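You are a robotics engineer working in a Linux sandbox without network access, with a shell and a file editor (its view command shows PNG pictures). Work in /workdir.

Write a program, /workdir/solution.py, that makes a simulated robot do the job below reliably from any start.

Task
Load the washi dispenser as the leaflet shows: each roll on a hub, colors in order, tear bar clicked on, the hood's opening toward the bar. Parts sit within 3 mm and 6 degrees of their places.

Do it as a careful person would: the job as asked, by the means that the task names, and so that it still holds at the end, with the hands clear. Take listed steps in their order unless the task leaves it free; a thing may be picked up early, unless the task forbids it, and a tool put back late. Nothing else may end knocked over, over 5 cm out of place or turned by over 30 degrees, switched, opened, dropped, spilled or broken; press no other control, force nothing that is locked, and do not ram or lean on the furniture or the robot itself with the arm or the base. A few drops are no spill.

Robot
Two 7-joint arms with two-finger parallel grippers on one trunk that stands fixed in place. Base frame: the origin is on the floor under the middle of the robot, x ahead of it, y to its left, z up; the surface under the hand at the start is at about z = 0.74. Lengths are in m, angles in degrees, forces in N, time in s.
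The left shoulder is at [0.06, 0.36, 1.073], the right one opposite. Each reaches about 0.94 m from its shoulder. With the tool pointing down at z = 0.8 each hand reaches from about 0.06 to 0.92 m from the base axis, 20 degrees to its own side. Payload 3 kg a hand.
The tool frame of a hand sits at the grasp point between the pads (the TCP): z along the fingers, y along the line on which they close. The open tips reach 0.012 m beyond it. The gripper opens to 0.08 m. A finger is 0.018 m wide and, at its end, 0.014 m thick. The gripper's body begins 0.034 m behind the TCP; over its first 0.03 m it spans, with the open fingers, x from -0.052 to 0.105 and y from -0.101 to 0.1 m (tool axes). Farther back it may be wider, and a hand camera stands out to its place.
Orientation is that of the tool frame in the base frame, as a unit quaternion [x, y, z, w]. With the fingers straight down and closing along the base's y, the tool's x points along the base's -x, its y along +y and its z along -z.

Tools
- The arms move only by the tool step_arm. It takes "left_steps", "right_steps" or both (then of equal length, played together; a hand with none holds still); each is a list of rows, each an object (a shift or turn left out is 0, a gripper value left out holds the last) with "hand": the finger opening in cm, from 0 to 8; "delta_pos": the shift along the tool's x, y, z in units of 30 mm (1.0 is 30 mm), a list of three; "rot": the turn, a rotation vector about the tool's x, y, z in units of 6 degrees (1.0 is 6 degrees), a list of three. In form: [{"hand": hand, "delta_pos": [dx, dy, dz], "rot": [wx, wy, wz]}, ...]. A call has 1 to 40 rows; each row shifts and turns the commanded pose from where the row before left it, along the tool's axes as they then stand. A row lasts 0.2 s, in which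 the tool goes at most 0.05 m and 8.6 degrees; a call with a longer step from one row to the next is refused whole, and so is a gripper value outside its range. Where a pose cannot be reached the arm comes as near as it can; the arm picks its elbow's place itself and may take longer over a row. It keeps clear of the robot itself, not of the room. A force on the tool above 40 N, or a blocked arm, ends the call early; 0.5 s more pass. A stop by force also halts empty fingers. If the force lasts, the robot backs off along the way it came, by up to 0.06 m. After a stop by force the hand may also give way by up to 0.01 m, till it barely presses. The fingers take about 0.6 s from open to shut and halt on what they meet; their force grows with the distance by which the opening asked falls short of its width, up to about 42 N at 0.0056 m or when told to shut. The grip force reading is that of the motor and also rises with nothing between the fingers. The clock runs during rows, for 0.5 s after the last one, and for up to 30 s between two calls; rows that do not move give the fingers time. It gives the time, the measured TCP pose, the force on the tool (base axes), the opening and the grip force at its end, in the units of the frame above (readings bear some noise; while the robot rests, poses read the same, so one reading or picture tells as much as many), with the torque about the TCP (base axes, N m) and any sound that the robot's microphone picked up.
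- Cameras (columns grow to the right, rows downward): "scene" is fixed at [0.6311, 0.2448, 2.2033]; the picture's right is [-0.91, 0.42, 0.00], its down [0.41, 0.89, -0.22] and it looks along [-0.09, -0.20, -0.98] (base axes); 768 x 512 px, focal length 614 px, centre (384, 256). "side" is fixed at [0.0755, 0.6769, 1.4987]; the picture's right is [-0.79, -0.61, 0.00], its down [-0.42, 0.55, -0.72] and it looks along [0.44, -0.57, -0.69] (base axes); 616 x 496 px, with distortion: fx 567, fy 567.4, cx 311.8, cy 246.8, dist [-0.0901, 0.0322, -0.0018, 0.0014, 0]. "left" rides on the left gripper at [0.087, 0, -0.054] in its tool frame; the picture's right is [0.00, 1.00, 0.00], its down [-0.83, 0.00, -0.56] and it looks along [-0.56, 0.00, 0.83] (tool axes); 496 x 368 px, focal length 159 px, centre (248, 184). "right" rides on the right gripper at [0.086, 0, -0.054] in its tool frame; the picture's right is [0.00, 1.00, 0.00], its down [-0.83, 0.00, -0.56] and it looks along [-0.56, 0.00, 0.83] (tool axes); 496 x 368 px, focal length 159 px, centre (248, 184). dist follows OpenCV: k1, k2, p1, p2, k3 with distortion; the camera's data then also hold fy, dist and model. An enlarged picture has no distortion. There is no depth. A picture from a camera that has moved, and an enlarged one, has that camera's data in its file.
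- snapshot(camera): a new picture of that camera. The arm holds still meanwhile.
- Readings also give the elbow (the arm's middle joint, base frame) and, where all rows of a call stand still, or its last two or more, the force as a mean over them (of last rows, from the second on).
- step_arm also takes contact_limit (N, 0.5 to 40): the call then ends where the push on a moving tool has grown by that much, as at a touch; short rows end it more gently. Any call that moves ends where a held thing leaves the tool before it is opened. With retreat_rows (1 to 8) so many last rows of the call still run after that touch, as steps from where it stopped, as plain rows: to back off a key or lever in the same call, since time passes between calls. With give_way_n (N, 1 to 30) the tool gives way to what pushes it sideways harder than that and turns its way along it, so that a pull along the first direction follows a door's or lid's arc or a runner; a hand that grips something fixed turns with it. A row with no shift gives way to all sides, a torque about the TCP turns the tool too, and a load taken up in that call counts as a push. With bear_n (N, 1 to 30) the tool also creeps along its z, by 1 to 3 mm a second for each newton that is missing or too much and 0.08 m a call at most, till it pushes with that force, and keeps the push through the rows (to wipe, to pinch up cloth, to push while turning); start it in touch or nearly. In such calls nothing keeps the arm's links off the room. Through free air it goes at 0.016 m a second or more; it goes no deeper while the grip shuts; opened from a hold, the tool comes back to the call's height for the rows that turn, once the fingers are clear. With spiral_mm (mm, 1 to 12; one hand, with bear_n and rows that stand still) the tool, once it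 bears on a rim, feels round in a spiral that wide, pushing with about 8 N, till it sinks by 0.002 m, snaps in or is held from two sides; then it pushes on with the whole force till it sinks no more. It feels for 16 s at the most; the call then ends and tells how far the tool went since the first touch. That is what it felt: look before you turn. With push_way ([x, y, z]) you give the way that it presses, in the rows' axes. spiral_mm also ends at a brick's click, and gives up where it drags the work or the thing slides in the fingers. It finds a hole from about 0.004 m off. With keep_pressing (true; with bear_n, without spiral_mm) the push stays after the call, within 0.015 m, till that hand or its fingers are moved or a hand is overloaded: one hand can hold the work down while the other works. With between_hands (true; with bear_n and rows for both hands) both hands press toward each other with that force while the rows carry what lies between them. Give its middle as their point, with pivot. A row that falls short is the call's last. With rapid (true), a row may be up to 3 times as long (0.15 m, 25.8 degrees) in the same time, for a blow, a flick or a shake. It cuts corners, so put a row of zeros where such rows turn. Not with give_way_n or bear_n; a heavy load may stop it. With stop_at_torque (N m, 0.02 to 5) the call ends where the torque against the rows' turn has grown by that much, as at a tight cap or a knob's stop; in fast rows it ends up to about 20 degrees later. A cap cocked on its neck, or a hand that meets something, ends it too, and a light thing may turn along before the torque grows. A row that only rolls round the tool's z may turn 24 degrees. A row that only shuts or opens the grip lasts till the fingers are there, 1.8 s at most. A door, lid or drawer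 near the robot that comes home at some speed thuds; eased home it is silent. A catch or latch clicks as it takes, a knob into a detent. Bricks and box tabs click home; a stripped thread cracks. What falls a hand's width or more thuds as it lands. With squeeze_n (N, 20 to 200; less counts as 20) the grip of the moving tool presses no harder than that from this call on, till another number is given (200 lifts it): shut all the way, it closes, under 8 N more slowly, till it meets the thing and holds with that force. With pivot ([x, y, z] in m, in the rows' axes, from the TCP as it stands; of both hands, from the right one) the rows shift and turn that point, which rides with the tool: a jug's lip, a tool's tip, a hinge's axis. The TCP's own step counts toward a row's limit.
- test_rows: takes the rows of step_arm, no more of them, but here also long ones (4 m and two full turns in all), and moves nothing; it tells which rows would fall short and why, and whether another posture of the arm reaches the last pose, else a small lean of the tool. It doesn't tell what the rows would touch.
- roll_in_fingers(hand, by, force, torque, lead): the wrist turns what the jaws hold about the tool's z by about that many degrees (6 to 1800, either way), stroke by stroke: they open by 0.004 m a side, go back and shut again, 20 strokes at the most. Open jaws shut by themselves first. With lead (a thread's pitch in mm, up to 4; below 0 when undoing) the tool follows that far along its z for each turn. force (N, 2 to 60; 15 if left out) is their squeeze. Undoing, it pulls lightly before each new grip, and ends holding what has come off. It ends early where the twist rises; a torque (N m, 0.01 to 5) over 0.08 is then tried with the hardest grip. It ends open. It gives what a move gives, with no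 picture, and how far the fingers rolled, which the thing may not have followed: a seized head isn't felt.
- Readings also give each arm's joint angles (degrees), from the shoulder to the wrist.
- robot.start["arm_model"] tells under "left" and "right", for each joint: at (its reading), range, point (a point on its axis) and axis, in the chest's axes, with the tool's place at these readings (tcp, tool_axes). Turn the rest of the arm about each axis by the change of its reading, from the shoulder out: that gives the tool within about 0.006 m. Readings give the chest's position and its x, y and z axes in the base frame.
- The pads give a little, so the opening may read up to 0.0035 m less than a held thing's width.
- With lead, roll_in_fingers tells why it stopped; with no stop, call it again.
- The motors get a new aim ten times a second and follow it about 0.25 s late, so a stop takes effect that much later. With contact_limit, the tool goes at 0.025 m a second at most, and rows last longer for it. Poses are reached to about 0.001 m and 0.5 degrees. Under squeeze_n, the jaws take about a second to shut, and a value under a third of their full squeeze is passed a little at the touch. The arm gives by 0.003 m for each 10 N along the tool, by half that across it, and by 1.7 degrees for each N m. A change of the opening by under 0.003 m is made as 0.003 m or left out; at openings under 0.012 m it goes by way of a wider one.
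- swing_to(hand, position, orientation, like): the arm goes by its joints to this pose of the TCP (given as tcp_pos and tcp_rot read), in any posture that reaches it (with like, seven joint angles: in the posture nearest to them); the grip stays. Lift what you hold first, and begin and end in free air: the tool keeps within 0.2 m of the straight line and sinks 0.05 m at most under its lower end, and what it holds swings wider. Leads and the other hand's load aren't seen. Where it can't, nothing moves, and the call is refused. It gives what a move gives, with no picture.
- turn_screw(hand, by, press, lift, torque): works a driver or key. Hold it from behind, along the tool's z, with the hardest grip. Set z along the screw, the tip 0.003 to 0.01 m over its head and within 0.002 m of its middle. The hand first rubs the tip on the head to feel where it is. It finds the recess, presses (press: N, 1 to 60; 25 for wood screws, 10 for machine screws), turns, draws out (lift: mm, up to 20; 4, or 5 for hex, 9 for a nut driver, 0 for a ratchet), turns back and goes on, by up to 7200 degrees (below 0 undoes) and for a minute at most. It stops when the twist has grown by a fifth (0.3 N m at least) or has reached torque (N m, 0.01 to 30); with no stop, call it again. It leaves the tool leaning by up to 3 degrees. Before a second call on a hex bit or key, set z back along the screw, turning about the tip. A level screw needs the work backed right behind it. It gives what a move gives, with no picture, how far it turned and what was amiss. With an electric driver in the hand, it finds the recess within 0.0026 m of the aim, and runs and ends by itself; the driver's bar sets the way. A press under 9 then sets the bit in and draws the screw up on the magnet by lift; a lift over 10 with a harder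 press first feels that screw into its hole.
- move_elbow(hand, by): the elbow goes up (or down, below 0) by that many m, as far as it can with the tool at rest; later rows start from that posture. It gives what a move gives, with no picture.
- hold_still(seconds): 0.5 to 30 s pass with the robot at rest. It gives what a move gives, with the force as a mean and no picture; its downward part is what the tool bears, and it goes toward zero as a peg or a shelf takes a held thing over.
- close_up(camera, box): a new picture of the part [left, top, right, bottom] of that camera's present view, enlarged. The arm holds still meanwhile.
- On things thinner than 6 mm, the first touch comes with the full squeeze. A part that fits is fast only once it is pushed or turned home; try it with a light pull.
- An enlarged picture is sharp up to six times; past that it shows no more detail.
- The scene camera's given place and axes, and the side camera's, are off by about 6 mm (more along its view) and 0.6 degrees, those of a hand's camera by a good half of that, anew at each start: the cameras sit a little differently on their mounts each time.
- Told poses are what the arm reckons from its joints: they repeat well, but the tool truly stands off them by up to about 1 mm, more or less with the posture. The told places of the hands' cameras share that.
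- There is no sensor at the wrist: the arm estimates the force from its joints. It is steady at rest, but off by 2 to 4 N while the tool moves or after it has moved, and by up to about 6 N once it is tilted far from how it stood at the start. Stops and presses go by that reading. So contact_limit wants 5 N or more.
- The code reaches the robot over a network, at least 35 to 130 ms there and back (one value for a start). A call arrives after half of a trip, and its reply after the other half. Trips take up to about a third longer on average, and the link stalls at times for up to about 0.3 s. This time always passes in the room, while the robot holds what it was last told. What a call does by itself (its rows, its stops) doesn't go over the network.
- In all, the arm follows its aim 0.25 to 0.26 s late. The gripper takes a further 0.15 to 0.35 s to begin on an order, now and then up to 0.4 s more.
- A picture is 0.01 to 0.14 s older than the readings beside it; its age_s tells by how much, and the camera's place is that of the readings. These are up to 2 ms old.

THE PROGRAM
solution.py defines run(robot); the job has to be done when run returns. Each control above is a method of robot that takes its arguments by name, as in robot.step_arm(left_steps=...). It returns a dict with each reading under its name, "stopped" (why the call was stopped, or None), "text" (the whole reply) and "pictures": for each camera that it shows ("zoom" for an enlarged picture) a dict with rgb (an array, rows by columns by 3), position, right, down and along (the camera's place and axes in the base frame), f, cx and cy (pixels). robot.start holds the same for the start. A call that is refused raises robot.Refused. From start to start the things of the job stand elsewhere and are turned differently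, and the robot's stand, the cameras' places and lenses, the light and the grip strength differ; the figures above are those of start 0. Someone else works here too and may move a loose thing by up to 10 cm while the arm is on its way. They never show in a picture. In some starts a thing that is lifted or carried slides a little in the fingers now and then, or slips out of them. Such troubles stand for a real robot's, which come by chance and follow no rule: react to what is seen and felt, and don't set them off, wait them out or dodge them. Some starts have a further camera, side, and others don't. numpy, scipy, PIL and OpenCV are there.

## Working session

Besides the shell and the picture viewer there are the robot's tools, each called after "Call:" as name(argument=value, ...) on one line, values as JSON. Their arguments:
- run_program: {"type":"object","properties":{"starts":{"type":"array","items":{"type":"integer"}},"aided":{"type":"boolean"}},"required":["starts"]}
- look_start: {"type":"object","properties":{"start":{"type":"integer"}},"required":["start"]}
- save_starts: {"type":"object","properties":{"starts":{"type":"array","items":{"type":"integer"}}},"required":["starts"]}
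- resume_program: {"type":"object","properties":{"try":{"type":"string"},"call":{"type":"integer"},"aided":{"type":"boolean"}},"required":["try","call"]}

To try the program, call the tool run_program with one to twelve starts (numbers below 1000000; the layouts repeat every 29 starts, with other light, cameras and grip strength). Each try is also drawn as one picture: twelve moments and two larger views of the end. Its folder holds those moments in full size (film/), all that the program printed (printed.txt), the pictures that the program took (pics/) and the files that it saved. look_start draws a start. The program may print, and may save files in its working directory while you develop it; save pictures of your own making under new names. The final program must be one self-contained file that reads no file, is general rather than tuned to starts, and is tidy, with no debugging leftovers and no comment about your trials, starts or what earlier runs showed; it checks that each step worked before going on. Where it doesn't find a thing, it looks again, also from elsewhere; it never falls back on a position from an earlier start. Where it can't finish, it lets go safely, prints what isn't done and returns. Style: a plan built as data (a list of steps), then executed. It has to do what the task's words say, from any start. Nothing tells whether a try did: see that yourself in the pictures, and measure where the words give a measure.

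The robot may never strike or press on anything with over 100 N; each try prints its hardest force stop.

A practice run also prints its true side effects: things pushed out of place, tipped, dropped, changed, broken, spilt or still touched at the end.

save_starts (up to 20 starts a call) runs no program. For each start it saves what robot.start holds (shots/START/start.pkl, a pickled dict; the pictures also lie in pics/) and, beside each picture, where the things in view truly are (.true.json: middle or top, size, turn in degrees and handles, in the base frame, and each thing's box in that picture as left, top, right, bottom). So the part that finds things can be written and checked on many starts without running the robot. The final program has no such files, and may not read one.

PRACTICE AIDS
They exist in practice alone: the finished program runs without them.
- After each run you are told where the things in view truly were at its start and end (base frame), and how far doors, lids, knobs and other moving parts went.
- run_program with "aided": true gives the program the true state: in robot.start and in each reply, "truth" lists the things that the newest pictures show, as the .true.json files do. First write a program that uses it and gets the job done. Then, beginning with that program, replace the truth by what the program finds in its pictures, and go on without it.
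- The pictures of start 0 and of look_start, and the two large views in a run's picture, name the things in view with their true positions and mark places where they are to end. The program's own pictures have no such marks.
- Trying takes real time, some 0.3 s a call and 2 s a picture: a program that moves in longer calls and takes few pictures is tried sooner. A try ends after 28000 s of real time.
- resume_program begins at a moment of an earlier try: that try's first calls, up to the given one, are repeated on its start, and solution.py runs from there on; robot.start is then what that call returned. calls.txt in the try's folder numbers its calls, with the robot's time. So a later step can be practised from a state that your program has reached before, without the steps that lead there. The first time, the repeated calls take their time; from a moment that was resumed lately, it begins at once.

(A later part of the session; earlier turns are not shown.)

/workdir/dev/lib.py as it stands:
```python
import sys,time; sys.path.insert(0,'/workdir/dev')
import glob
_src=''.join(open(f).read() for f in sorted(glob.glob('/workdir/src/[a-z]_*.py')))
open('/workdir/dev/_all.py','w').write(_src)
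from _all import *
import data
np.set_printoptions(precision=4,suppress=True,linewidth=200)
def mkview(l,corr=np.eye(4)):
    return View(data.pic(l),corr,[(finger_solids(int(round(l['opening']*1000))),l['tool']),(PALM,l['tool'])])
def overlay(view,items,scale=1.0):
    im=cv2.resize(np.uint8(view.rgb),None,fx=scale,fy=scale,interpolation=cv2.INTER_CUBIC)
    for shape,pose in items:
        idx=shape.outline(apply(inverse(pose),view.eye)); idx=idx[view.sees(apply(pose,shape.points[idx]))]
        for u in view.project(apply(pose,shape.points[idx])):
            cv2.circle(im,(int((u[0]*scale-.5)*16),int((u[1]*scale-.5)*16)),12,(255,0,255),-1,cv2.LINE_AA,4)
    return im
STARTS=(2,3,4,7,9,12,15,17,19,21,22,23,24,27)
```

```bash
cd /workdir; cat dev/dbg.py; for s in 85 86 88; do echo "=== $s"; grep -v -E "unwind|test_rows|^        " runs/027_start$s/log.txt | sed -n '/DROPPED/,$p' | head -70 | cut -c1-190; done
```

```text
# ================================================================ development harness
import pickle, sys, time, traceback
_LOG, _VIEWS, _S = open('log.txt', 'w'), [], dict(depth=0, truth=[], t=0.0, calls=0)
_NAMES = {id(v): k for k, v in list(globals().items()) if isinstance(v, (Shape,))}
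_SOL = {id(v.solids): k for k, v in list(globals().items()) if isinstance(v, Shape)}
def log(*a):
    print(f"{_S['t']:5.0f} c{_S['calls']:<3} v{len(_VIEWS):<3}", ' ' * _S['depth'], *a, file=_LOG, flush=True)
def _f(x, n=1): return '(' + ','.join(f'{v:.{n}f}' for v in np.ravel(x)) + ')'
def vs_truth(part):
    if part.pose is None: return f'{part.name}: none'
    key = {ROLLS: 'roll', HUBS: 'hub', BARS: 'bar', HOODS: 'hood', BASES: 'base'}[part.kind]
    m = apply(part.pose, part.kind.shape.middle)
    s = f'{part.name} {_NAMES[id(part.shape)]} {_f(m, 3)} t{tilt(part.pose):.0f}' + ('' if part.shape.turned else f' y{heading(part.pose):.1f}')
    T = [t for t in _S['truth'] if key in t['name']]
    if T:
        t = min(T, key=lambda t: np.linalg.norm(t['centre'] - m))
        s += f" err{_f((m - t['centre']) * 1000)} T{t['tilt']:.0f}" + ('' if part.shape.turned else f" Y{t['yaw']}")
    return s
def seat_error(part):
    key = {ROLLS: 'roll', BARS: 'bar', HOODS: 'hood'}[part.kind]
    B = [t for t in _S['truth'] if 'base' in t['name']]; T = [t for t in _S['truth'] if key in t['name']]
    if not (B and T): return part.name
    base = shift(*B[0]['centre'][:2], BOARD_Z) @ turn('z', B[0]['yaw']); m = apply(base @ part.seat, part.kind.shape.middle)
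    t = min(T, key=lambda t: np.linalg.norm(t['centre'] - m))
    return f"{t['name']} {_f((t['centre'] - m) @ base[:3, :3] * 1000)} T{t['tilt']:.0f}" + (f" dY{wrap(t['yaw'] - B[0]['yaw']):.0f}" if key != 'roll' else '')
class _Robot:
    def __init__(s, r): s._r = r; s.start = r.start; s.Refused = r.Refused
    def __getattr__(s, n):
        def call(**k):
            rep = getattr(s._r, n)(**k); _S['calls'] += 1
            _S['t'] = rep.get('time_s', _S['t'])
            if n == 'close_up': _S['truth'] = rep.get('truth', []); _S['pic'] = rep['pictures']['zoom']
            if n == 'test_rows' and 'every row is in reach' not in rep['text']: log('test_rows:', rep['text'][:160].replace('\n', ' '))
            if rep.get('stopped'): log('STOP', rep['stopped'][:150])
            for line in rep.get('text', '').split('\n'):
                if 'heard' in line: log('SOUND', line[:100])
            return rep
        return call
_look = Bench.look
def _look2(bench, self, points, *subjects):
    v = _look(bench, self, points, *subjects); p = _S['pic']
    v.rec = dict(side=self.side, tool=self.pose, width=self.width, corr=self.correction, truth=_S['truth'], fits={},
                 who=[f.name for f in traceback.extract_stack()[-7:-1] if f.name not in ('w', 'look', '<listcomp>', '<lambda>', 'execute')][-2:],
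                 blockers=[(_SOL[id(s)], q) for s, q in v.blockers if id(s) in _SOL], load=self.load and (_NAMES[id(self.load.shape)], self.load.pose),
                 jpg=cv2.imencode('.jpg', p['rgb'][..., :3], [1, 97])[1], cam={k: p[k] for k in p if k != 'rgb'})
    _VIEWS.append(v.rec); return v
Bench.look = _look2
_print = print
def print(*a, **k):
    if 'file' not in k:
        _S['n'] = _S.get('n', 0) + 1; log('PRINT', *a)
        a = [str(x)[:130] for x in a]
        if _S['n'] > 4 and not a[0].startswith(('Not done', 'The disp', 'Trace', 'FINAL')): return
    _print(*a, **k)
_refine = refine
def refine(shape, views, pose, belief, reach=2 * MM):
    f = _refine(shape, views, pose, belief, reach)
    for v in views:
        if hasattr(v, 'rec'):
            old = v.rec['fits'].get(_NAMES.get(id(shape), 'BASE'))
            if old is None or f.evidence > old[2]: v.rec['fits'][_NAMES.get(id(shape), 'BASE')] = (getattr(v, 'frame', np.eye(4)) @ f.pose, f.share, f.evidence)
    return f
_within = View.within
def _within2(v, axes):
    w = _within(v, axes); w.frame = getattr(v, 'frame', np.eye(4)) @ axes; return w
View.within = _within2
def _shares(n=1): return ' '.join(f'{k}:{f[1]:.2f}' for r in _VIEWS[-n:] for k, f in r['fits'].items())
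def _wrap(name, after=None, owner=None):
    fn = getattr(owner, name) if owner else globals()[name]
    def w(*a, **k):
        if after is None: log('>', name, *[x.name for x in a if isinstance(x, Part)], *[x.side for x in a if isinstance(x, Arm)])
        _S['depth'] += 1; t = time.process_time()
        try: r = fn(*a, **k)
        except Trouble as e:
            log('!', name, e, _shares()); raise
        finally: _S['depth'] -= 1
        if after: log(name, after(r, *a), *([f'[{time.process_time() - t:.0f}s]'] if time.process_time() - t > 3 else []))
        return r
    setattr(owner, name, w) if owner else globals().__setitem__(name, w)
for _n in 'insert_hub hang_roll click_bar put_hood_on ferry hand_over set_down withdraw turn_bar_over empty_hands'.split(): _wrap(_n)
def _tool(p): return f"{_f(p[:3, 3], 3)} yaw{heading(p @ FINGERS_DOWN):.0f} lean{angle(p[:3, 2], -UP):.0f}"
_wrap('survey', lambda r, b, *a: ''.join('\n        ' + vs_truth(p) + (f' h{p.seen_hue:.0f}' if p.kind is ROLLS else '') for p in b.parts if p.pose is not None))
_wrap('find_leaflet', lambda r, b, a: f'{a.side} {r.share:.2f}')
_wrap('printed_hues', lambda r, *a: _f(r, 0))
_wrap('find_board', lambda r, b: f'{_shares(8)} {_f(b.board[:2, 3], 3)}')
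_wrap('read_leaflet', lambda r, b: f'{_shares(2)} {_f([x.hue for x in b.rolls], 0)}')
_wrap('calibrate_camera', lambda r, b, a: f'{a.side} {_shares(4)} {_f(change_between(np.eye(4), a.correction) * 1000)} {vs_truth(b.base)}')
_wrap('inspect', lambda r, b, a, p, *x: f'{_shares()} {vs_truth(p)}')
_wrap('examine', lambda r, b, p: f'{_shares(1)} {vs_truth(p)} ' + (_f([openness(v, p.pose, s) for s in (-1, 1) for v in r], 2) if p.kind is HOODS else f'holes {holes_show(r, p.pose):.2f}'))
_wrap('measure_load', lambda r, b, a, *x: f'{_shares()} w{a.width * 1000:.1f} held{_f(inverse(a.grasp)[:3, 3] * 1000)} ax{_f(np.degrees(a.grasp[2, :3]), 0)} {vs_truth(a.load)}')
_wrap('track', lambda r, b, f, v, *x: f'{_shares(1)} {vs_truth(f)}')
_wrap('confirm_mounted', lambda r, b, p, v: f'{r} {_shares()} {seat_error(p)}')
_wrap('roll_hue', lambda r, *a: f'{r:.0f}') if 0 else None
_wrap('unwind', lambda r, a: f'{a.side} {_f(a.joints, 0)}', Arm)
_wrap('travel', lambda r, b, a, *x: f'{a.side[0]} {_tool(a.pose)} J{_f(a.joints, 0)}', Bench)
_wrap('choose', lambda r, *a: 'none' if r is None else f'{r.part.name} {r.arm.side} cost {r.cost:.1f} {_tool(r.part.pose @ r.spin @ r.grasp)}', Bench)
_wrap('feel', lambda r, a, *x: f'short {r * 1000:.1f}', Arm)
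_STATES = []
_choose = Bench.choose
def _choose2(b, *a, **k):
    _STATES.append(dict(board=b.board, leaflet=b.leaflet, t=_S['t'], parts=[(p.pose, _NAMES[id(p.shape)], p.mounted) for p in b.parts])); return _choose(b, *a, **k)
Bench.choose = _choose2
_run = run
def run(robot):
    try: _run(_Robot(robot))
    except Exception: log(traceback.format_exc()); _print(traceback.format_exc()[-600:])
    finally:
        log('END cpu', round(time.process_time())); pickle.dump(_VIEWS, open('views.pkl', 'wb')); pickle.dump(_STATES, open('bench.pkl', 'wb'))
_wrap('vantage', lambda r, b, a, f, s, h: f'{_f((r - raised(f.pose @ s @ a.grasp, h))[:3, 3] * 1000, 0)}')
=== 85
  767 c590 v115    DROPPED tear bar (0.575,0.049,0.860)
  767 c590 v115    ! travel practice drop BASE:0.48
  767 c590 v115   ! click_bar practice drop BASE:0.48
  767 c590 v115  PRINT click the tear bar on: practice drop
  767 c590 v115  > withdraw
  774 c594 v115   travel r (0.600,-0.152,1.030) yaw-0 lean8 J(1,13,20,108,-1,68,22)
  778 c596 v115   travel l (0.599,0.248,1.030) yaw-0 lean8 J(5,7,7,114,1,67,11)
  778 c603 v122  survey 
  778 c603 v122  > click_bar tear bar
  789 c605 v122     travel r (0.551,-0.599,1.050) yaw0 lean0 J(-22,1,-4,121,0,58,-26)
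  792 c607 v122    travel l (0.559,0.056,0.876) yaw1 lean0 J(20,22,12,120,-8,39,38)
  798 c610 v123    travel l (0.598,0.058,0.876) yaw-179 lean0 J(-9,34,41,111,-31,45,-129)
  798 c611 v124   examine BAR:0.31 tear bar BAR (0.581,0.052,0.774) t7 y94.3 err(6.3,1.7,-8.7) T0 Y-90.0 holes 0.91 [5s]
  798 c611 v124   choose none
  798 c611 v124   > ferry
  798 c611 v124    choose none
  798 c611 v124    choose none
  798 c611 v124    ! ferry no hand can get at the tear bar BAR:0.31
  798 c611 v124   ! click_bar no hand can get at the tear bar BAR:0.31
  798 c611 v124  PRINT click the tear bar on: no hand can get at the tear bar
  798 c611 v124  > withdraw
  810 c615 v124   travel l (0.601,0.249,1.030) yaw0 lean8 J(-9,8,21,114,-1,67,13)
  814 c617 v124   travel r (0.601,-0.150,1.031) yaw0 lean8 J(-1,13,23,108,-2,68,23)
  814 c624 v131  survey 
  814 c624 v131  > click_bar tear bar
  825 c626 v131     travel r (0.549,-0.600,1.050) yaw-0 lean0 J(-25,1,-1,121,0,58,-26)
  827 c628 v131    travel l (0.557,0.056,0.870) yaw-1 lean0 J(7,25,25,120,-16,39,42)
  834 c631 v132    travel l (0.620,0.045,0.864) yaw165 lean12 J(-15,54,56,92,-42,70,-143)
  834 c632 v133   examine BAR:0.34 tear bar BAR (0.588,0.063,0.757) t90 y-89.1 err(12.7,13.2,-25.6) T0 Y-90.0 holes 0.00 [5s]
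  834 c632 v133   > turn_bar_over tear bar
  834 c632 v133    choose none
  834 c632 v133    ! turn_bar_over no hand can get at the tear bar BAR:0.34
  834 c632 v133   ! click_bar no hand can get at the tear bar BAR:0.34
  834 c632 v133  PRINT click the tear bar on: no hand can get at the tear bar
  834 c632 v133  > withdraw
  848 c636 v133   travel l (0.601,0.248,1.030) yaw-0 lean8 J(-25,9,38,114,-4,67,14)
  851 c638 v133   travel r (0.599,-0.150,1.028) yaw0 lean8 J(2,12,20,108,-2,68,22)
  851 c645 v140  survey 
  851 c645 v140  > click_bar tear bar
  862 c647 v140     travel r (0.551,-0.601,1.049) yaw-0 lean0 J(-22,1,-4,120,0,58,-26)
  864 c649 v140    travel l (0.559,0.068,0.870) yaw-0 lean0 J(-6,27,36,120,-25,40,47)
  871 c652 v141    travel l (0.558,0.067,0.961) yaw180 lean12 J(-39,31,74,124,-52,48,-114)
  871 c653 v142    ! examine the tear bar is not where it was BAR:0.25
  871 c653 v142   ! click_bar the tear bar is not where it was BAR:0.25
  871 c653 v142  PRINT click the tear bar on: the tear bar is not where it was
  871 c653 v142  > withdraw
  881 c655 v142   travel l (0.600,0.250,1.029) yaw0 lean8 J(-36,10,50,114,-7,66,17)
  885 c657 v142   travel r (0.600,-0.150,1.029) yaw0 lean8 J(-1,13,23,108,-2,68,22)
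  885 c664 v149  survey 
  885 c664 v149  > click_bar tear bar
  896 c666 v149     travel r (0.550,-0.600,1.051) yaw-0 lean0 J(-25,1,-1,120,-0,59,-26)
  898 c668 v149    travel l (0.558,0.066,0.872) yaw-0 lean0 J(-12,30,43,120,-30,42,51)
  905 c671 v150    travel l (0.557,0.068,0.962) yaw180 lean12 J(-42,38,79,124,-59,53,-110)
  905 c672 v151   examine BAR:0.29 tear bar BAR (0.570,0.065,0.756) t89 y-90.2 err(-5.2,15.1,-26.6) T0 Y-90.0 holes 0.10 [5s]
  905 c672 v151   > turn_bar_over tear bar
  905 c672 v151    choose none
  905 c672 v151    ! turn_bar_over no hand can get at the tear bar BAR:0.29
  905 c672 v151   ! click_bar no hand can get at the tear bar BAR:0.29
  905 c672 v151  PRINT click the tear bar on: no hand can get at the tear bar
  905 c672 v151  > withdraw
  915 c674 v151   travel l (0.600,0.250,1.029) yaw0 lean8 J(-44,13,58,114,-10,67,19)
  919 c676 v151   travel r (0.601,-0.150,1.031) yaw-0 lean8 J(2,12,20,108,-2,68,22)
  919 c683 v158  survey 
  919 c683 v158  > click_bar tear bar
  930 c685 v158     travel r (0.551,-0.601,1.048) yaw0 lean0 J(-22,1,-4,120,0,59,-26)
  933 c687 v158    travel l (0.556,0.067,0.871) yaw-3 lean0 J(-16,32,47,120,-34,43,50)
  939 c690 v159    travel l (0.554,0.069,0.961) yaw177 lean12 J(-44,42,82,124,-63,55,-111)
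  939 c691 v160   examine BAR:0.31 tear bar BAR (0.570,0.064,0.758) t107 y-89.9 err(-5.1,14.0,-24.6) T0 Y-90.0 holes 0.00 [5s]
  939 c691 v160   > turn_bar_over tear bar
  939 c691 v160    choose none
=== 86
  770 c596 v142    DROPPED tear bar (0.595,-0.053,0.861)
  770 c596 v142    ! travel practice drop BAR:0.54
  770 c596 v142   ! click_bar practice drop BAR:0.54
  770 c596 v142  PRINT click the tear bar on: practice drop
  770 c596 v142  > withdraw
  776 c600 v142   travel r (0.591,-0.372,1.000) yaw60 lean0 J(1,2,-2,127,-0,51,-61)
  779 c602 v142   travel l (0.592,0.227,0.999) yaw-60 lean0 J(28,5,-14,124,1,52,-47)
  779 c611 v151  survey 
  779 c611 v151  > click_bar tear bar
  792 c613 v151     travel l (0.548,0.601,1.050) yaw-0 lean0 J(6,1,-32,121,1,58,-27)
  795 c615 v151    travel r (0.574,-0.052,0.865) yaw1 lean0 J(26,25,5,117,-3,38,32)
  801 c618 v152    travel r (0.614,-0.053,0.865) yaw-179 lean0 J(-3,36,35,107,-28,46,-134)
  801 c619 v153   examine BAR:0.54 tear bar BAR (0.596,-0.052,0.755) t1 y90.7 err(0.6,0.6,-0.0) T0 Y91.0 holes 0.95 [5s]
  801 c619 v153   choose none
  801 c619 v153   > ferry
  801 c619 v153    choose none
  801 c619 v153    choose none
  801 c619 v153    ! ferry no hand can get at the tear bar BAR:0.54
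  801 c619 v153   ! click_bar no hand can get at the tear bar BAR:0.54
  801 c619 v153  PRINT click the tear bar on: no hand can get at the tear bar
  801 c619 v153  > withdraw
  813 c623 v153   travel r (0.591,-0.373,0.999) yaw60 lean0 J(-22,2,20,127,-1,51,-61)
  816 c625 v153   travel l (0.593,0.227,0.999) yaw-60 lean0 J(24,5,-10,124,1,52,-46)
  816 c632 v160  survey 
  816 c632 v160  > click_bar tear bar
  827 c634 v160     travel l (0.549,0.600,1.049) yaw0 lean0 J(2,1,-28,121,0,58,-26)
  830 c636 v160    travel r (0.573,-0.053,0.864) yaw1 lean0 J(11,27,20,116,-14,39,39)
  836 c639 v161    travel r (0.656,-0.053,0.947) yaw-179 lean12 J(-13,49,54,83,-32,77,-136)
  836 c640 v162   examine BAR:0.55 tear bar BAR (0.596,-0.052,0.755) t1 y90.6 err(0.6,0.5,-0.1) T0 Y91.0 holes 0.92 [5s]
  836 c640 v162   choose none
  836 c640 v162   > ferry
  836 c640 v162    choose none
  836 c640 v162    choose none
  836 c640 v162    ! ferry no hand can get at the tear bar BAR:0.55
  836 c640 v162   ! click_bar no hand can get at the tear bar BAR:0.55
  836 c640 v162  PRINT click the tear bar on: no hand can get at the tear bar
  836 c640 v162  > withdraw
  848 c644 v162   travel r (0.591,-0.373,0.999) yaw60 lean0 J(-47,3,46,127,-3,51,-60)
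  851 c646 v162   travel l (0.592,0.228,1.001) yaw-60 lean0 J(21,5,-7,124,0,52,-46)
  851 c653 v169  survey 
  851 c653 v169  > click_bar tear bar
  862 c655 v169     travel l (0.549,0.600,1.048) yaw0 lean0 J(-1,1,-25,121,0,58,-26)
  865 c657 v169    travel r (0.575,-0.053,0.866) yaw1 lean0 J(-3,30,35,116,-26,41,47)
  871 c660 v170    travel r (0.635,-0.064,0.858) yaw166 lean12 J(-22,59,61,93,-45,69,-116)
  871 c661 v171   examine BAR:0.52 tear bar BAR (0.595,-0.052,0.755) t1 y90.6 err(0.3,0.9,-0.0) T0 Y91.0 holes 0.95 [4s]
  871 c661 v171   choose none
  871 c661 v171   > ferry
  871 c661 v171    choose none
  871 c661 v171    choose none
  871 c661 v171    ! ferry no hand can get at the tear bar BAR:0.52
  871 c661 v171   ! click_bar no hand can get at the tear bar BAR:0.52
  871 c661 v171  PRINT click the tear bar on: no hand can get at the tear bar
  871 c661 v171  > withdraw
  881 c665 v171   travel r (0.590,-0.372,1.000) yaw60 lean0 J(-80,10,81,127,-13,52,-52)
  884 c667 v171   travel l (0.590,0.227,1.002) yaw-60 lean0 J(18,4,-4,124,0,52,-46)
  884 c674 v178  survey 
  884 c674 v178  > click_bar tear bar
  896 c676 v178     travel l (0.549,0.600,1.049) yaw0 lean0 J(-3,1,-23,121,0,59,-26)
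  898 c678 v178    travel r (0.574,-0.054,0.866) yaw1 lean0 J(-12,34,44,115,-34,44,52)
  904 c681 v179    travel r (0.534,-0.039,0.946) yaw166 lean24 J(-32,29,72,127,-69,50,-81)
  904 c682 v180   examine BAR:0.53 tear bar BAR (0.596,-0.053,0.754) t1 y90.7 err(0.7,0.2,-0.6) T0 Y91.0 holes 0.95 [5s]
  904 c682 v180   choose none
  904 c682 v180   > ferry
  904 c682 v180    choose none
  904 c682 v180    choose none
  904 c682 v180    ! ferry no hand can get at the tear bar BAR:0.53
  904 c682 v180   ! click_bar no hand can get at the tear bar BAR:0.53
  904 c682 v180  PRINT click the tear bar on: no hand can get at the tear bar
  904 c682 v180  > withdraw
  916 c686 v180   travel r (0.591,-0.372,1.001) yaw60 lean0 J(-84,24,87,126,-30,57,-40)
=== 88
  792 c582 v138    DROPPED tear bar (0.525,-0.011,0.861)
  792 c582 v138    ! travel practice drop BAR:0.55
  792 c582 v138   ! click_bar practice drop BAR:0.55
  792 c582 v138  PRINT click the tear bar on: practice drop
  792 c582 v138  > withdraw
  802 c586 v138   travel r (0.470,-0.132,0.981) yaw-45 lean0 J(-16,-9,45,140,8,46,68)
  806 c588 v138   travel l (0.470,0.228,0.981) yaw45 lean0 J(25,-13,-7,147,-2,45,65)
  806 c597 v147  survey 
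  806 c597 v147  > click_bar tear bar
  819 c599 v147     travel l (0.552,0.601,1.049) yaw-0 lean0 J(9,2,-36,120,1,58,-27)
  822 c601 v147    travel r (0.506,-0.102,0.864) yaw-84 lean24 J(-18,19,44,139,26,22,84)
  828 c604 v148    travel r (0.507,-0.117,0.861) yaw96 lean12 J(-40,31,61,137,-34,29,-49)
  828 c605 v149   examine BAR:0.66 tear bar BAR (0.503,-0.075,0.755) t0 y170.6 err(-0.8,-0.0,-0.1) T0 Y-9.0 holes 0.96 [5s]
  828 c605 v149   choose none
  828 c605 v149   > ferry
  828 c605 v149    choose tear bar right cost 4.6 (0.561,-0.084,0.767) yaw-9 lean30
  839 c607 v149    travel r (0.561,-0.085,0.822) yaw-10 lean30 J(-7,45,36,100,-8,67,40)
  839 c608 v150    inspect BAR:0.58 tear bar BAR (0.503,-0.075,0.755) t4 y170.6 err(-0.8,-0.2,-0.2) T0 Y-9.0
  839 c608 v150    choose none
  839 c608 v150    choose tear bar right cost 5.7 (0.562,-0.084,0.770) yaw-11 lean30
  843 c610 v150    travel r (0.563,-0.081,0.825) yaw-11 lean30 J(-5,45,34,98,-10,70,43)
  843 c611 v151    inspect BAR:0.67 tear bar BAR (0.503,-0.075,0.755) t0 y170.6 err(-0.8,0.1,-0.1) T0 Y-9.0
  843 c611 v151    choose tear bar right cost 3.7 (0.562,-0.085,0.770) yaw-9 lean30
  849 c615 v151    feel short 0.1
  854 c620 v151    > set_down right
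  855 c622 v151     travel r (0.569,-0.086,0.825) yaw-15 lean30 J(-8,44,36,100,-6,66,43)
  855 c623 v152     measure_load BAR:0.61 w10.6 held(41.7,-0.0,47.6) ax(29,0,-50) tear bar BAR (0.511,-0.071,0.810) t0 y-14.7 err(-0.4,0.1,0.2) T0 Y-15.0
  859 c625 v152     feel short 0.9
  861 c628 v153     inspect BAR:0.75 tear bar BAR (0.511,-0.071,0.755) t2 y-15.3 err(-0.2,-0.0,0.1) T0 Y-15.0
  861 c628 v153  > click_bar tear bar
  866 c630 v153    travel r (0.511,-0.114,0.859) yaw90 lean12 J(-36,29,58,137,-32,26,-43)
  873 c633 v154    travel r (0.511,-0.097,0.864) yaw-91 lean24 J(-14,19,42,139,29,19,89)
  873 c634 v155   examine BAR:0.70 tear bar BAR (0.511,-0.071,0.755) t0 y-15.3 err(-0.1,-0.2,-0.1) T0 Y-15.0 holes 0.97 [4s]
  873 c634 v155   choose none
  873 c634 v155   > ferry
  873 c634 v155    choose tear bar right cost 2.8 (0.567,-0.087,0.767) yaw-15 lean30
  883 c636 v155    travel r (0.567,-0.086,0.822) yaw-15 lean30 J(-10,46,38,101,-8,66,44)
  883 c637 v156    inspect BAR:0.68 tear bar BAR (0.511,-0.071,0.755) t2 y-15.3 err(-0.1,-0.1,-0.1) T0 Y-15.0
  883 c637 v156    choose tear bar right cost 2.9 (0.567,-0.087,0.767) yaw-14 lean30
  888 c639 v156    feel short 1.0
  893 c644 v156    > set_down right
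  895 c646 v156     travel r (0.609,-0.091,0.822) yaw0 lean30 J(-5,53,37,85,-16,78,34)
  895 c647 v157     measure_load BAR:0.59 w11.2 held(41.1,-0.1,44.7) ax(29,0,-50) tear bar BAR (0.551,-0.091,0.810) t0 y0.1 err(-0.3,-0.6,-0.0) T2 Y0.0
  899 c649 v157     feel short 0.4
  901 c652 v158     inspect BAR:0.72 tear bar BAR (0.549,-0.091,0.755) t3 y0.5 err(-0.5,-0.1,0.5) T0 Y1.0
  901 c652 v158  > click_bar tear bar
  906 c654 v158    travel r (0.550,-0.117,0.864) yaw-90 lean24 J(-15,22,38,133,24,23,88)
  912 c657 v159    travel r (0.549,-0.112,0.865) yaw90 lean0 J(-26,31,53,126,-39,41,-37)
  912 c658 v160   examine BAR:0.68 tear bar BAR (0.549,-0.091,0.755) t2 y0.5 err(-0.5,-0.2,-0.1) T0 Y1.0 holes 0.97 [4s]
  912 c658 v160   choose none
  912 c658 v160   > ferry
  912 c658 v160    choose tear bar right cost 1.6 (0.606,-0.091,0.766) yaw1 lean15
  923 c660 v160    travel r (0.606,-0.093,0.821) yaw1 lean15 J(-7,43,34,102,-18,56,34)
  923 c661 v161    inspect BAR:0.66 tear bar BAR (0.549,-0.091,0.755) t4 y0.5 err(-0.5,-0.1,-0.1) T0 Y1.0
  923 c661 v161    choose tear bar right cost 1.7 (0.606,-0.091,0.766) yaw2 lean16
  931 c665 v161    feel short 0.8
  935 c670 v161    > set_down right
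  941 c672 v161     travel r (0.440,0.197,0.820) yaw150 lean15 J(20,55,49,93,-64,63,-56)
  941 c673 v162     measure_load BAR:0.52 w10.9 held(50.2,0.1,31.0) ax(15,0,-55) tear bar BAR (0.489,0.169,0.809) t0 y150.3 err(0.2,0.0,-0.2) T4 Y150.0
  946 c677 v162     feel short 1.4
  948 c680 v163     inspect BAR:0.75 tear bar BAR (0.491,0.170,0.755) t2 y150.4 err(-0.2,-0.7,0.1) T0 Y150.0
  948 c680 v163  > click_bar tear bar
  955 c682 v163     travel r (0.546,-0.601,1.049) yaw-0 lean0 J(-69,0,43,122,-0,58,-26)
  964 c687 v163    travel l (0.482,0.152,0.864) yaw61 lean0 J(30,9,-4,143,1,28,87)
  977 c693 v164    travel l (0.501,0.188,0.866) yaw-120 lean0 J(8,9,13,143,-4,28,-96)
  977 c694 v165   examine BAR:0.54 tear bar BAR (0.491,0.170,0.755) t1 y150.5 err(-0.5,-0.7,-0.2) T0 Y150.0 holes 0.97 [5s]
  977 c694 v165   choose none
  977 c694 v165   > ferry
  977 c694 v165    choose tear bar right cost 1.8 (0.441,0.198,0.766) yaw150 lean15 [5s]
  991 c696 v165     travel l (0.549,0.600,1.050) yaw0 lean0 J(-16,1,-10,121,0,58,-26)
```

```bash
cd /workdir; for s in 88 89; do echo "=== $s"; grep -v -E "unwind|test_rows" runs/027_start$s/log.txt | sed -n '/> click_bar/,$p' | head -48 | cut -c1-170; done; cat dev/plan.py; cat dev/views.py; cat dev/v.py
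```

```text
=== 88
  750 c559 v135  > click_bar tear bar
  758 c561 v135     travel l (0.552,0.599,1.051) yaw-0 lean0 J(11,1,-37,120,0,59,-26)
  762 c563 v135    travel r (0.584,-0.220,0.869) yaw4 lean0 J(-8,19,22,129,-13,34,20)
  768 c566 v136    travel r (0.625,-0.217,0.870) yaw-175 lean0 J(-36,36,52,118,-40,46,-145)
  768 c567 v137   examine BAR:0.63 tear bar BAR (0.605,-0.219,0.760) t3 y94.6 err(-0.5,-0.7,-0.4) T3 Y-85.0 holes 0.98 [4s]
  768 c567 v137   choose tear bar right cost 0.2 (0.605,-0.219,0.769) yaw95 lean3
  777 c569 v137   travel r (0.604,-0.219,0.823) yaw94 lean3 J(-22,32,35,123,-27,33,-63)
  777 c570 v138   inspect BAR:0.55 tear bar BAR (0.605,-0.219,0.760) t3 y94.6 err(-0.2,-0.5,-0.4) T3 Y-85.0
  777 c570 v138   choose tear bar right cost 0.5 (0.605,-0.219,0.769) yaw95 lean3
  782 c574 v138   feel short 0.7
  786 c578 v138   vantage (0,20,0)
  792 c582 v138    DROPPED tear bar (0.525,-0.011,0.861)
  792 c582 v138    ! travel practice drop BAR:0.55
  792 c582 v138   ! click_bar practice drop BAR:0.55
  792 c582 v138  PRINT click the tear bar on: practice drop
  792 c582 v138  > withdraw
  802 c586 v138   travel r (0.470,-0.132,0.981) yaw-45 lean0 J(-16,-9,45,140,8,46,68)
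  806 c588 v138   travel l (0.470,0.228,0.981) yaw45 lean0 J(25,-13,-7,147,-2,45,65)
  806 c597 v147  survey 
        base BASE (0.484,0.036,0.773) t0 y175.3 err(-0.4,0.1,0.4) T0 Y175.0
        roll 1 ROLL_ON_HUB (0.548,0.023,0.788) t90 err(0.8,-0.4,0.5) T90 h3
        roll 2 ROLL_ON_HUB (0.515,0.025,0.788) t90 err(1.3,0.3,0.5) T90 h23
        roll 3 ROLL_ON_HUB (0.483,0.028,0.788) t90 err(-0.1,-0.1,0.5) T90 h46
        roll 4 ROLL_ON_HUB (0.450,0.031,0.788) t90 err(1.4,0.6,0.5) T90 h119
        roll 5 ROLL_ON_HUB (0.418,0.033,0.788) t90 err(1.0,0.3,0.5) T90 h-81
        hood HOOD (0.589,0.294,0.785) t1 y90.1 err(-0.5,-1.0,0.5) T0 Y-90.0
        tear bar BAR (0.503,-0.075,0.756) t2 y170.7 err(-0.8,-0.2,1.3) T0 Y-9.0 [10s]
  806 c597 v147  > click_bar tear bar
  819 c599 v147     travel l (0.552,0.601,1.049) yaw-0 lean0 J(9,2,-36,120,1,58,-27)
  822 c601 v147    travel r (0.506,-0.102,0.864) yaw-84 lean24 J(-18,19,44,139,26,22,84)
  828 c604 v148    travel r (0.507,-0.117,0.861) yaw96 lean12 J(-40,31,61,137,-34,29,-49)
  828 c605 v149   examine BAR:0.66 tear bar BAR (0.503,-0.075,0.755) t0 y170.6 err(-0.8,-0.0,-0.1) T0 Y-9.0 holes 0.96 [5s]
  828 c605 v149   choose none
  828 c605 v149   > ferry
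  828 c605 v149    choose tear bar right cost 4.6 (0.561,-0.084,0.767) yaw-9 lean30
  839 c607 v149    travel r (0.561,-0.085,0.822) yaw-10 lean30 J(-7,45,36,100,-8,67,40)
  839 c608 v150    inspect BAR:0.58 tear bar BAR (0.503,-0.075,0.755) t4 y170.6 err(-0.8,-0.2,-0.2) T0 Y-9.0
  839 c608 v150    choose none
  839 c608 v150    choose tear bar right cost 5.7 (0.562,-0.084,0.770) yaw-11 lean30
  843 c610 v150    travel r (0.563,-0.081,0.825) yaw-11 lean30 J(-5,45,34,98,-10,70,43)
  843 c611 v151    inspect BAR:0.67 tear bar BAR (0.503,-0.075,0.755) t0 y170.6 err(-0.8,0.1,-0.1) T0 Y-9.0
  843 c611 v151    choose tear bar right cost 3.7 (0.562,-0.085,0.770) yaw-9 lean30
  849 c615 v151    feel short 0.1
  854 c620 v151    > set_down right
  855 c622 v151     travel r (0.569,-0.086,0.825) yaw-15 lean30 J(-8,44,36,100,-6,66,43)
  855 c623 v152     measure_load BAR:0.61 w10.6 held(41.7,-0.0,47.6) ax(29,0,-50) tear bar BAR (0.511,-0.071,0.810) t0 y-14.7 err(-0.4,0.1,0.2) T0 Y-15.0
  859 c625 v152     feel short 0.9
  861 c628 v153     inspect BAR:0.75 tear bar BAR (0.511,-0.071,0.755) t2 y-15.3 err(-0.2,-0.0,0.1) T0 Y-15.0
=== 89
  771 c585 v152  > click_bar tear bar
  775 c587 v152    travel r (0.703,-0.194,0.874) yaw-180 lean0 J(19,34,-5,101,4,46,-168)
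  781 c590 v153    travel r (0.663,-0.194,0.871) yaw0 lean0 J(52,35,-39,109,30,46,-4)
  781 c591 v154   examine BAR:0.54 tear bar BAR (0.680,-0.194,0.763) t0 y90.2 err(0.0,0.6,-0.3) T0 Y-90.0 holes 0.98 [5s]
  781 c591 v154   choose tear bar right cost 0.0 (0.680,-0.194,0.772) yaw90 lean0
  790 c593 v154   travel r (0.680,-0.194,0.827) yaw90 lean0 J(34,38,-21,105,19,41,-88)
  790 c594 v155   inspect BAR:0.48 tear bar BAR (0.680,-0.195,0.763) t1 y90.1 err(0.1,0.1,-0.3) T0 Y-90.0
  790 c594 v155   choose tear bar right cost 0.0 (0.680,-0.195,0.772) yaw90 lean1
  796 c598 v155   feel short 0.6
  799 c602 v155   vantage (20,20,0)
  803 c604 v155   travel r (0.614,0.077,0.823) yaw138 lean0 J(46,46,-9,88,9,46,-105)
  803 c605 v156   track BASE:0.50 base BASE (0.570,0.029,0.773) t0 y138.6 err(0.2,0.3,0.4) T0 Y138.0
  806 c608 v156    SOUND heard: thud
  808 c609 v156    DROPPED tear bar (0.614,0.077,0.860)
  808 c609 v156    ! travel practice drop BASE:0.50
  808 c609 v156   ! click_bar practice drop BASE:0.50
  808 c609 v156  PRINT click the tear bar on: practice drop
  808 c609 v156  > withdraw
  815 c613 v156   travel r (0.551,-0.249,1.000) yaw60 lean0 J(40,-3,-28,133,-2,50,-46)
  818 c615 v156   travel l (0.550,0.351,1.000) yaw-60 lean0 J(-13,-5,14,135,1,50,-60)
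  818 c622 v163  survey 
        base BASE (0.570,0.030,0.773) t0 y138.6 err(-0.2,0.6,0.4) T0 Y138.0
        roll 1 ROLL_ON_HUB (0.613,-0.020,0.788) t90 err(0.2,0.4,0.5) T90 h6
        roll 2 ROLL_ON_HUB (0.589,0.002,0.788) t90 err(-1.2,-0.1,0.5) T90 h31
        roll 3 ROLL_ON_HUB (0.564,0.023,0.788) t90 err(-0.6,-0.5,0.5) T90 h48
        roll 4 ROLL_ON_HUB (0.540,0.045,0.788) t90 err(-0.0,-1.0,0.5) T90 h118
        roll 5 ROLL_ON_HUB (0.516,0.067,0.788) t90 err(-0.4,-0.4,0.5) T90 h-70
        hood HOOD (0.659,0.294,0.786) t0 y80.8 err(-1.3,1.3,1.2) T0 Y81.0
        tear bar BAR (0.614,0.078,0.755) t7 y139.4 err(0.1,0.7,0.4) T0 Y-41.0 [8s]
  818 c622 v163  > click_bar tear bar
  829 c624 v163     travel r (0.551,-0.600,1.052) yaw0 lean0 J(22,1,-49,120,1,59,-27)
  835 c627 v163    travel l (0.628,0.093,0.866) yaw-131 lean0 J(2,32,24,110,-18,43,-94)
  841 c630 v164    travel l (0.602,0.062,0.865) yaw49 lean0 J(35,28,-6,112,5,40,75)
  841 c631 v165   examine BAR:0.59 tear bar BAR (0.614,0.077,0.755) t0 y139.5 err(-0.2,-0.3,-0.0) T0 Y-41.0 holes 0.96 [6s]
  841 c631 v165   choose none
  841 c631 v165   > ferry
  841 c631 v165    choose none
  841 c631 v165    choose none
  841 c631 v165    choose hood left cost 0.9 (0.659,0.294,0.821) yaw-99 lean0
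  852 c633 v165    travel l (0.658,0.294,0.877) yaw-99 lean0 J(-8,25,14,116,-10,40,-86)
  852 c634 v166    inspect HOOD:0.60 hood HOOD (0.660,0.294,0.785) t0 y80.9 err(0.1,0.5,0.3) T0 Y81.0
  852 c634 v166    choose hood left cost 0.9 (0.660,0.294,0.821) yaw-99 lean0
  857 c638 v166    feel short 0.9
  860 c641 v166    > set_down left
  865 c643 v166     travel l (0.550,0.231,0.875) yaw30 lean0 J(16,12,-2,136,0,31,45)
  865 c644 v167     measure_load HOOD:0.49 w11.6 held(-1.0,-0.1,71.6) ax(-1,-0,-57) hood HOOD (0.552,0.231,0.839) t1 y-150.0 err(-0.0,-0.5,-0.7) T0 Y-150.0
  869 c647 v167     feel short 1.2
  871 c650 v168     inspect HOOD:0.71 hood HOOD (0.549,0.230,0.785) t1 y-149.9 err(-0.5,-0.6,0.4) T0 Y-150.0
import sys; sys.path.insert(0,'/workdir/dev')
from lib import *
import pickle,glob
class R:
    Refused=RuntimeError
    def __init__(s): s.start=pickle.load(open('/workdir/shots/0/start.pkl','rb'))
def fake(board,yaw=-90):
    b=Bench(R()); b.board=shift(*board,BOARD_Z)@turn('z',yaw); b.leaflet=b.board@shift(0,0.21,-0.005)@turn('x',60)
    for a in b.arms: a.pose=a.rest
    return b
def restore(run,i=-1):
    st=pickle.load(open(sorted(glob.glob(f'/workdir/runs/{run}' if '_' in str(run) else f'/workdir/runs/*_start{run}'))[-1]+'/bench.pkl','rb'))[i]
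    b=fake((0,0)); b.board,b.leaflet=st['board'],st['leaflet']
    import lib
    for p,(pose,shape,mounted) in zip(b.parts,st['parts']): p.pose,p.shape,p.mounted=pose,getattr(lib,shape),mounted
    return b
import sys; sys.path.insert(0,'/workdir/dev')
from lib import *
import lib,pickle,glob
def folder(run): 
    return sorted(glob.glob(f'/workdir/runs/{run}' if '_' in str(run) else f'/workdir/runs/*_start{run}'))[-1]
def load(run): return pickle.load(open(folder(run)+'/views.pkl','rb'))
def mk(r,skip=()):
    v=View(dict(r['cam'],rgb=cv2.imdecode(r['jpg'],1)),r['corr'],[(finger_solids(round(r['width']*1000)),r['tool']),(PALM,r['tool'])]+[(getattr(lib,n).solids,p) for n,p in r['blockers'] if n not in skip]); return v
def show(items,out='/tmp/s.png',cols=3,w=496,over=True):
    ims=[];lab=[]
    for tag,r in items:
        v=mk(r); F=r['fits']
        rolls=[k for k in F if k.startswith('ROLL')]
        keep=[k for k in F if k not in rolls or k==max(rolls,key=lambda k:F[k][1])]
        ims.append(overlay(v,[(getattr(lib,k),F[k][0]) for k in keep] if over else [],w/496)); lab.append(f"{tag} {r['who'][-1]} "+' '.join(f'{k}:{F[k][1]:.2f}' for k in keep))
    data.sheet(ims,out,min(cols,len(ims)),w,lab)
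if __name__=='__main__':
    V=load(sys.argv[1]); idx=[]
    for a in sys.argv[2:]:
        if a[0]=='-': continue
        idx+=list(range(int(a.split('-')[0]),int(a.split('-')[-1])+1))
    show([(i,V[i-1]) for i in idx],cols=2 if len(idx)<=4 else 3 if len(idx)<=9 else 4,w=744 if len(idx)<=4 else 496 if len(idx)<=9 else 400,over='-n' not in sys.argv)
import sys; sys.path.insert(0,'/workdir/dev')
from views import *
items=[]
for a in sys.argv[1:]:
    run,idx=a.split(':'); V=load(run)
    items+=[(run.split('start')[-1]+':'+i,V[int(i)-1]) for i in idx.split(',')]
show(items,cols=4 if len(items)>9 else 3,w=400 if len(items)>9 else 496)
```

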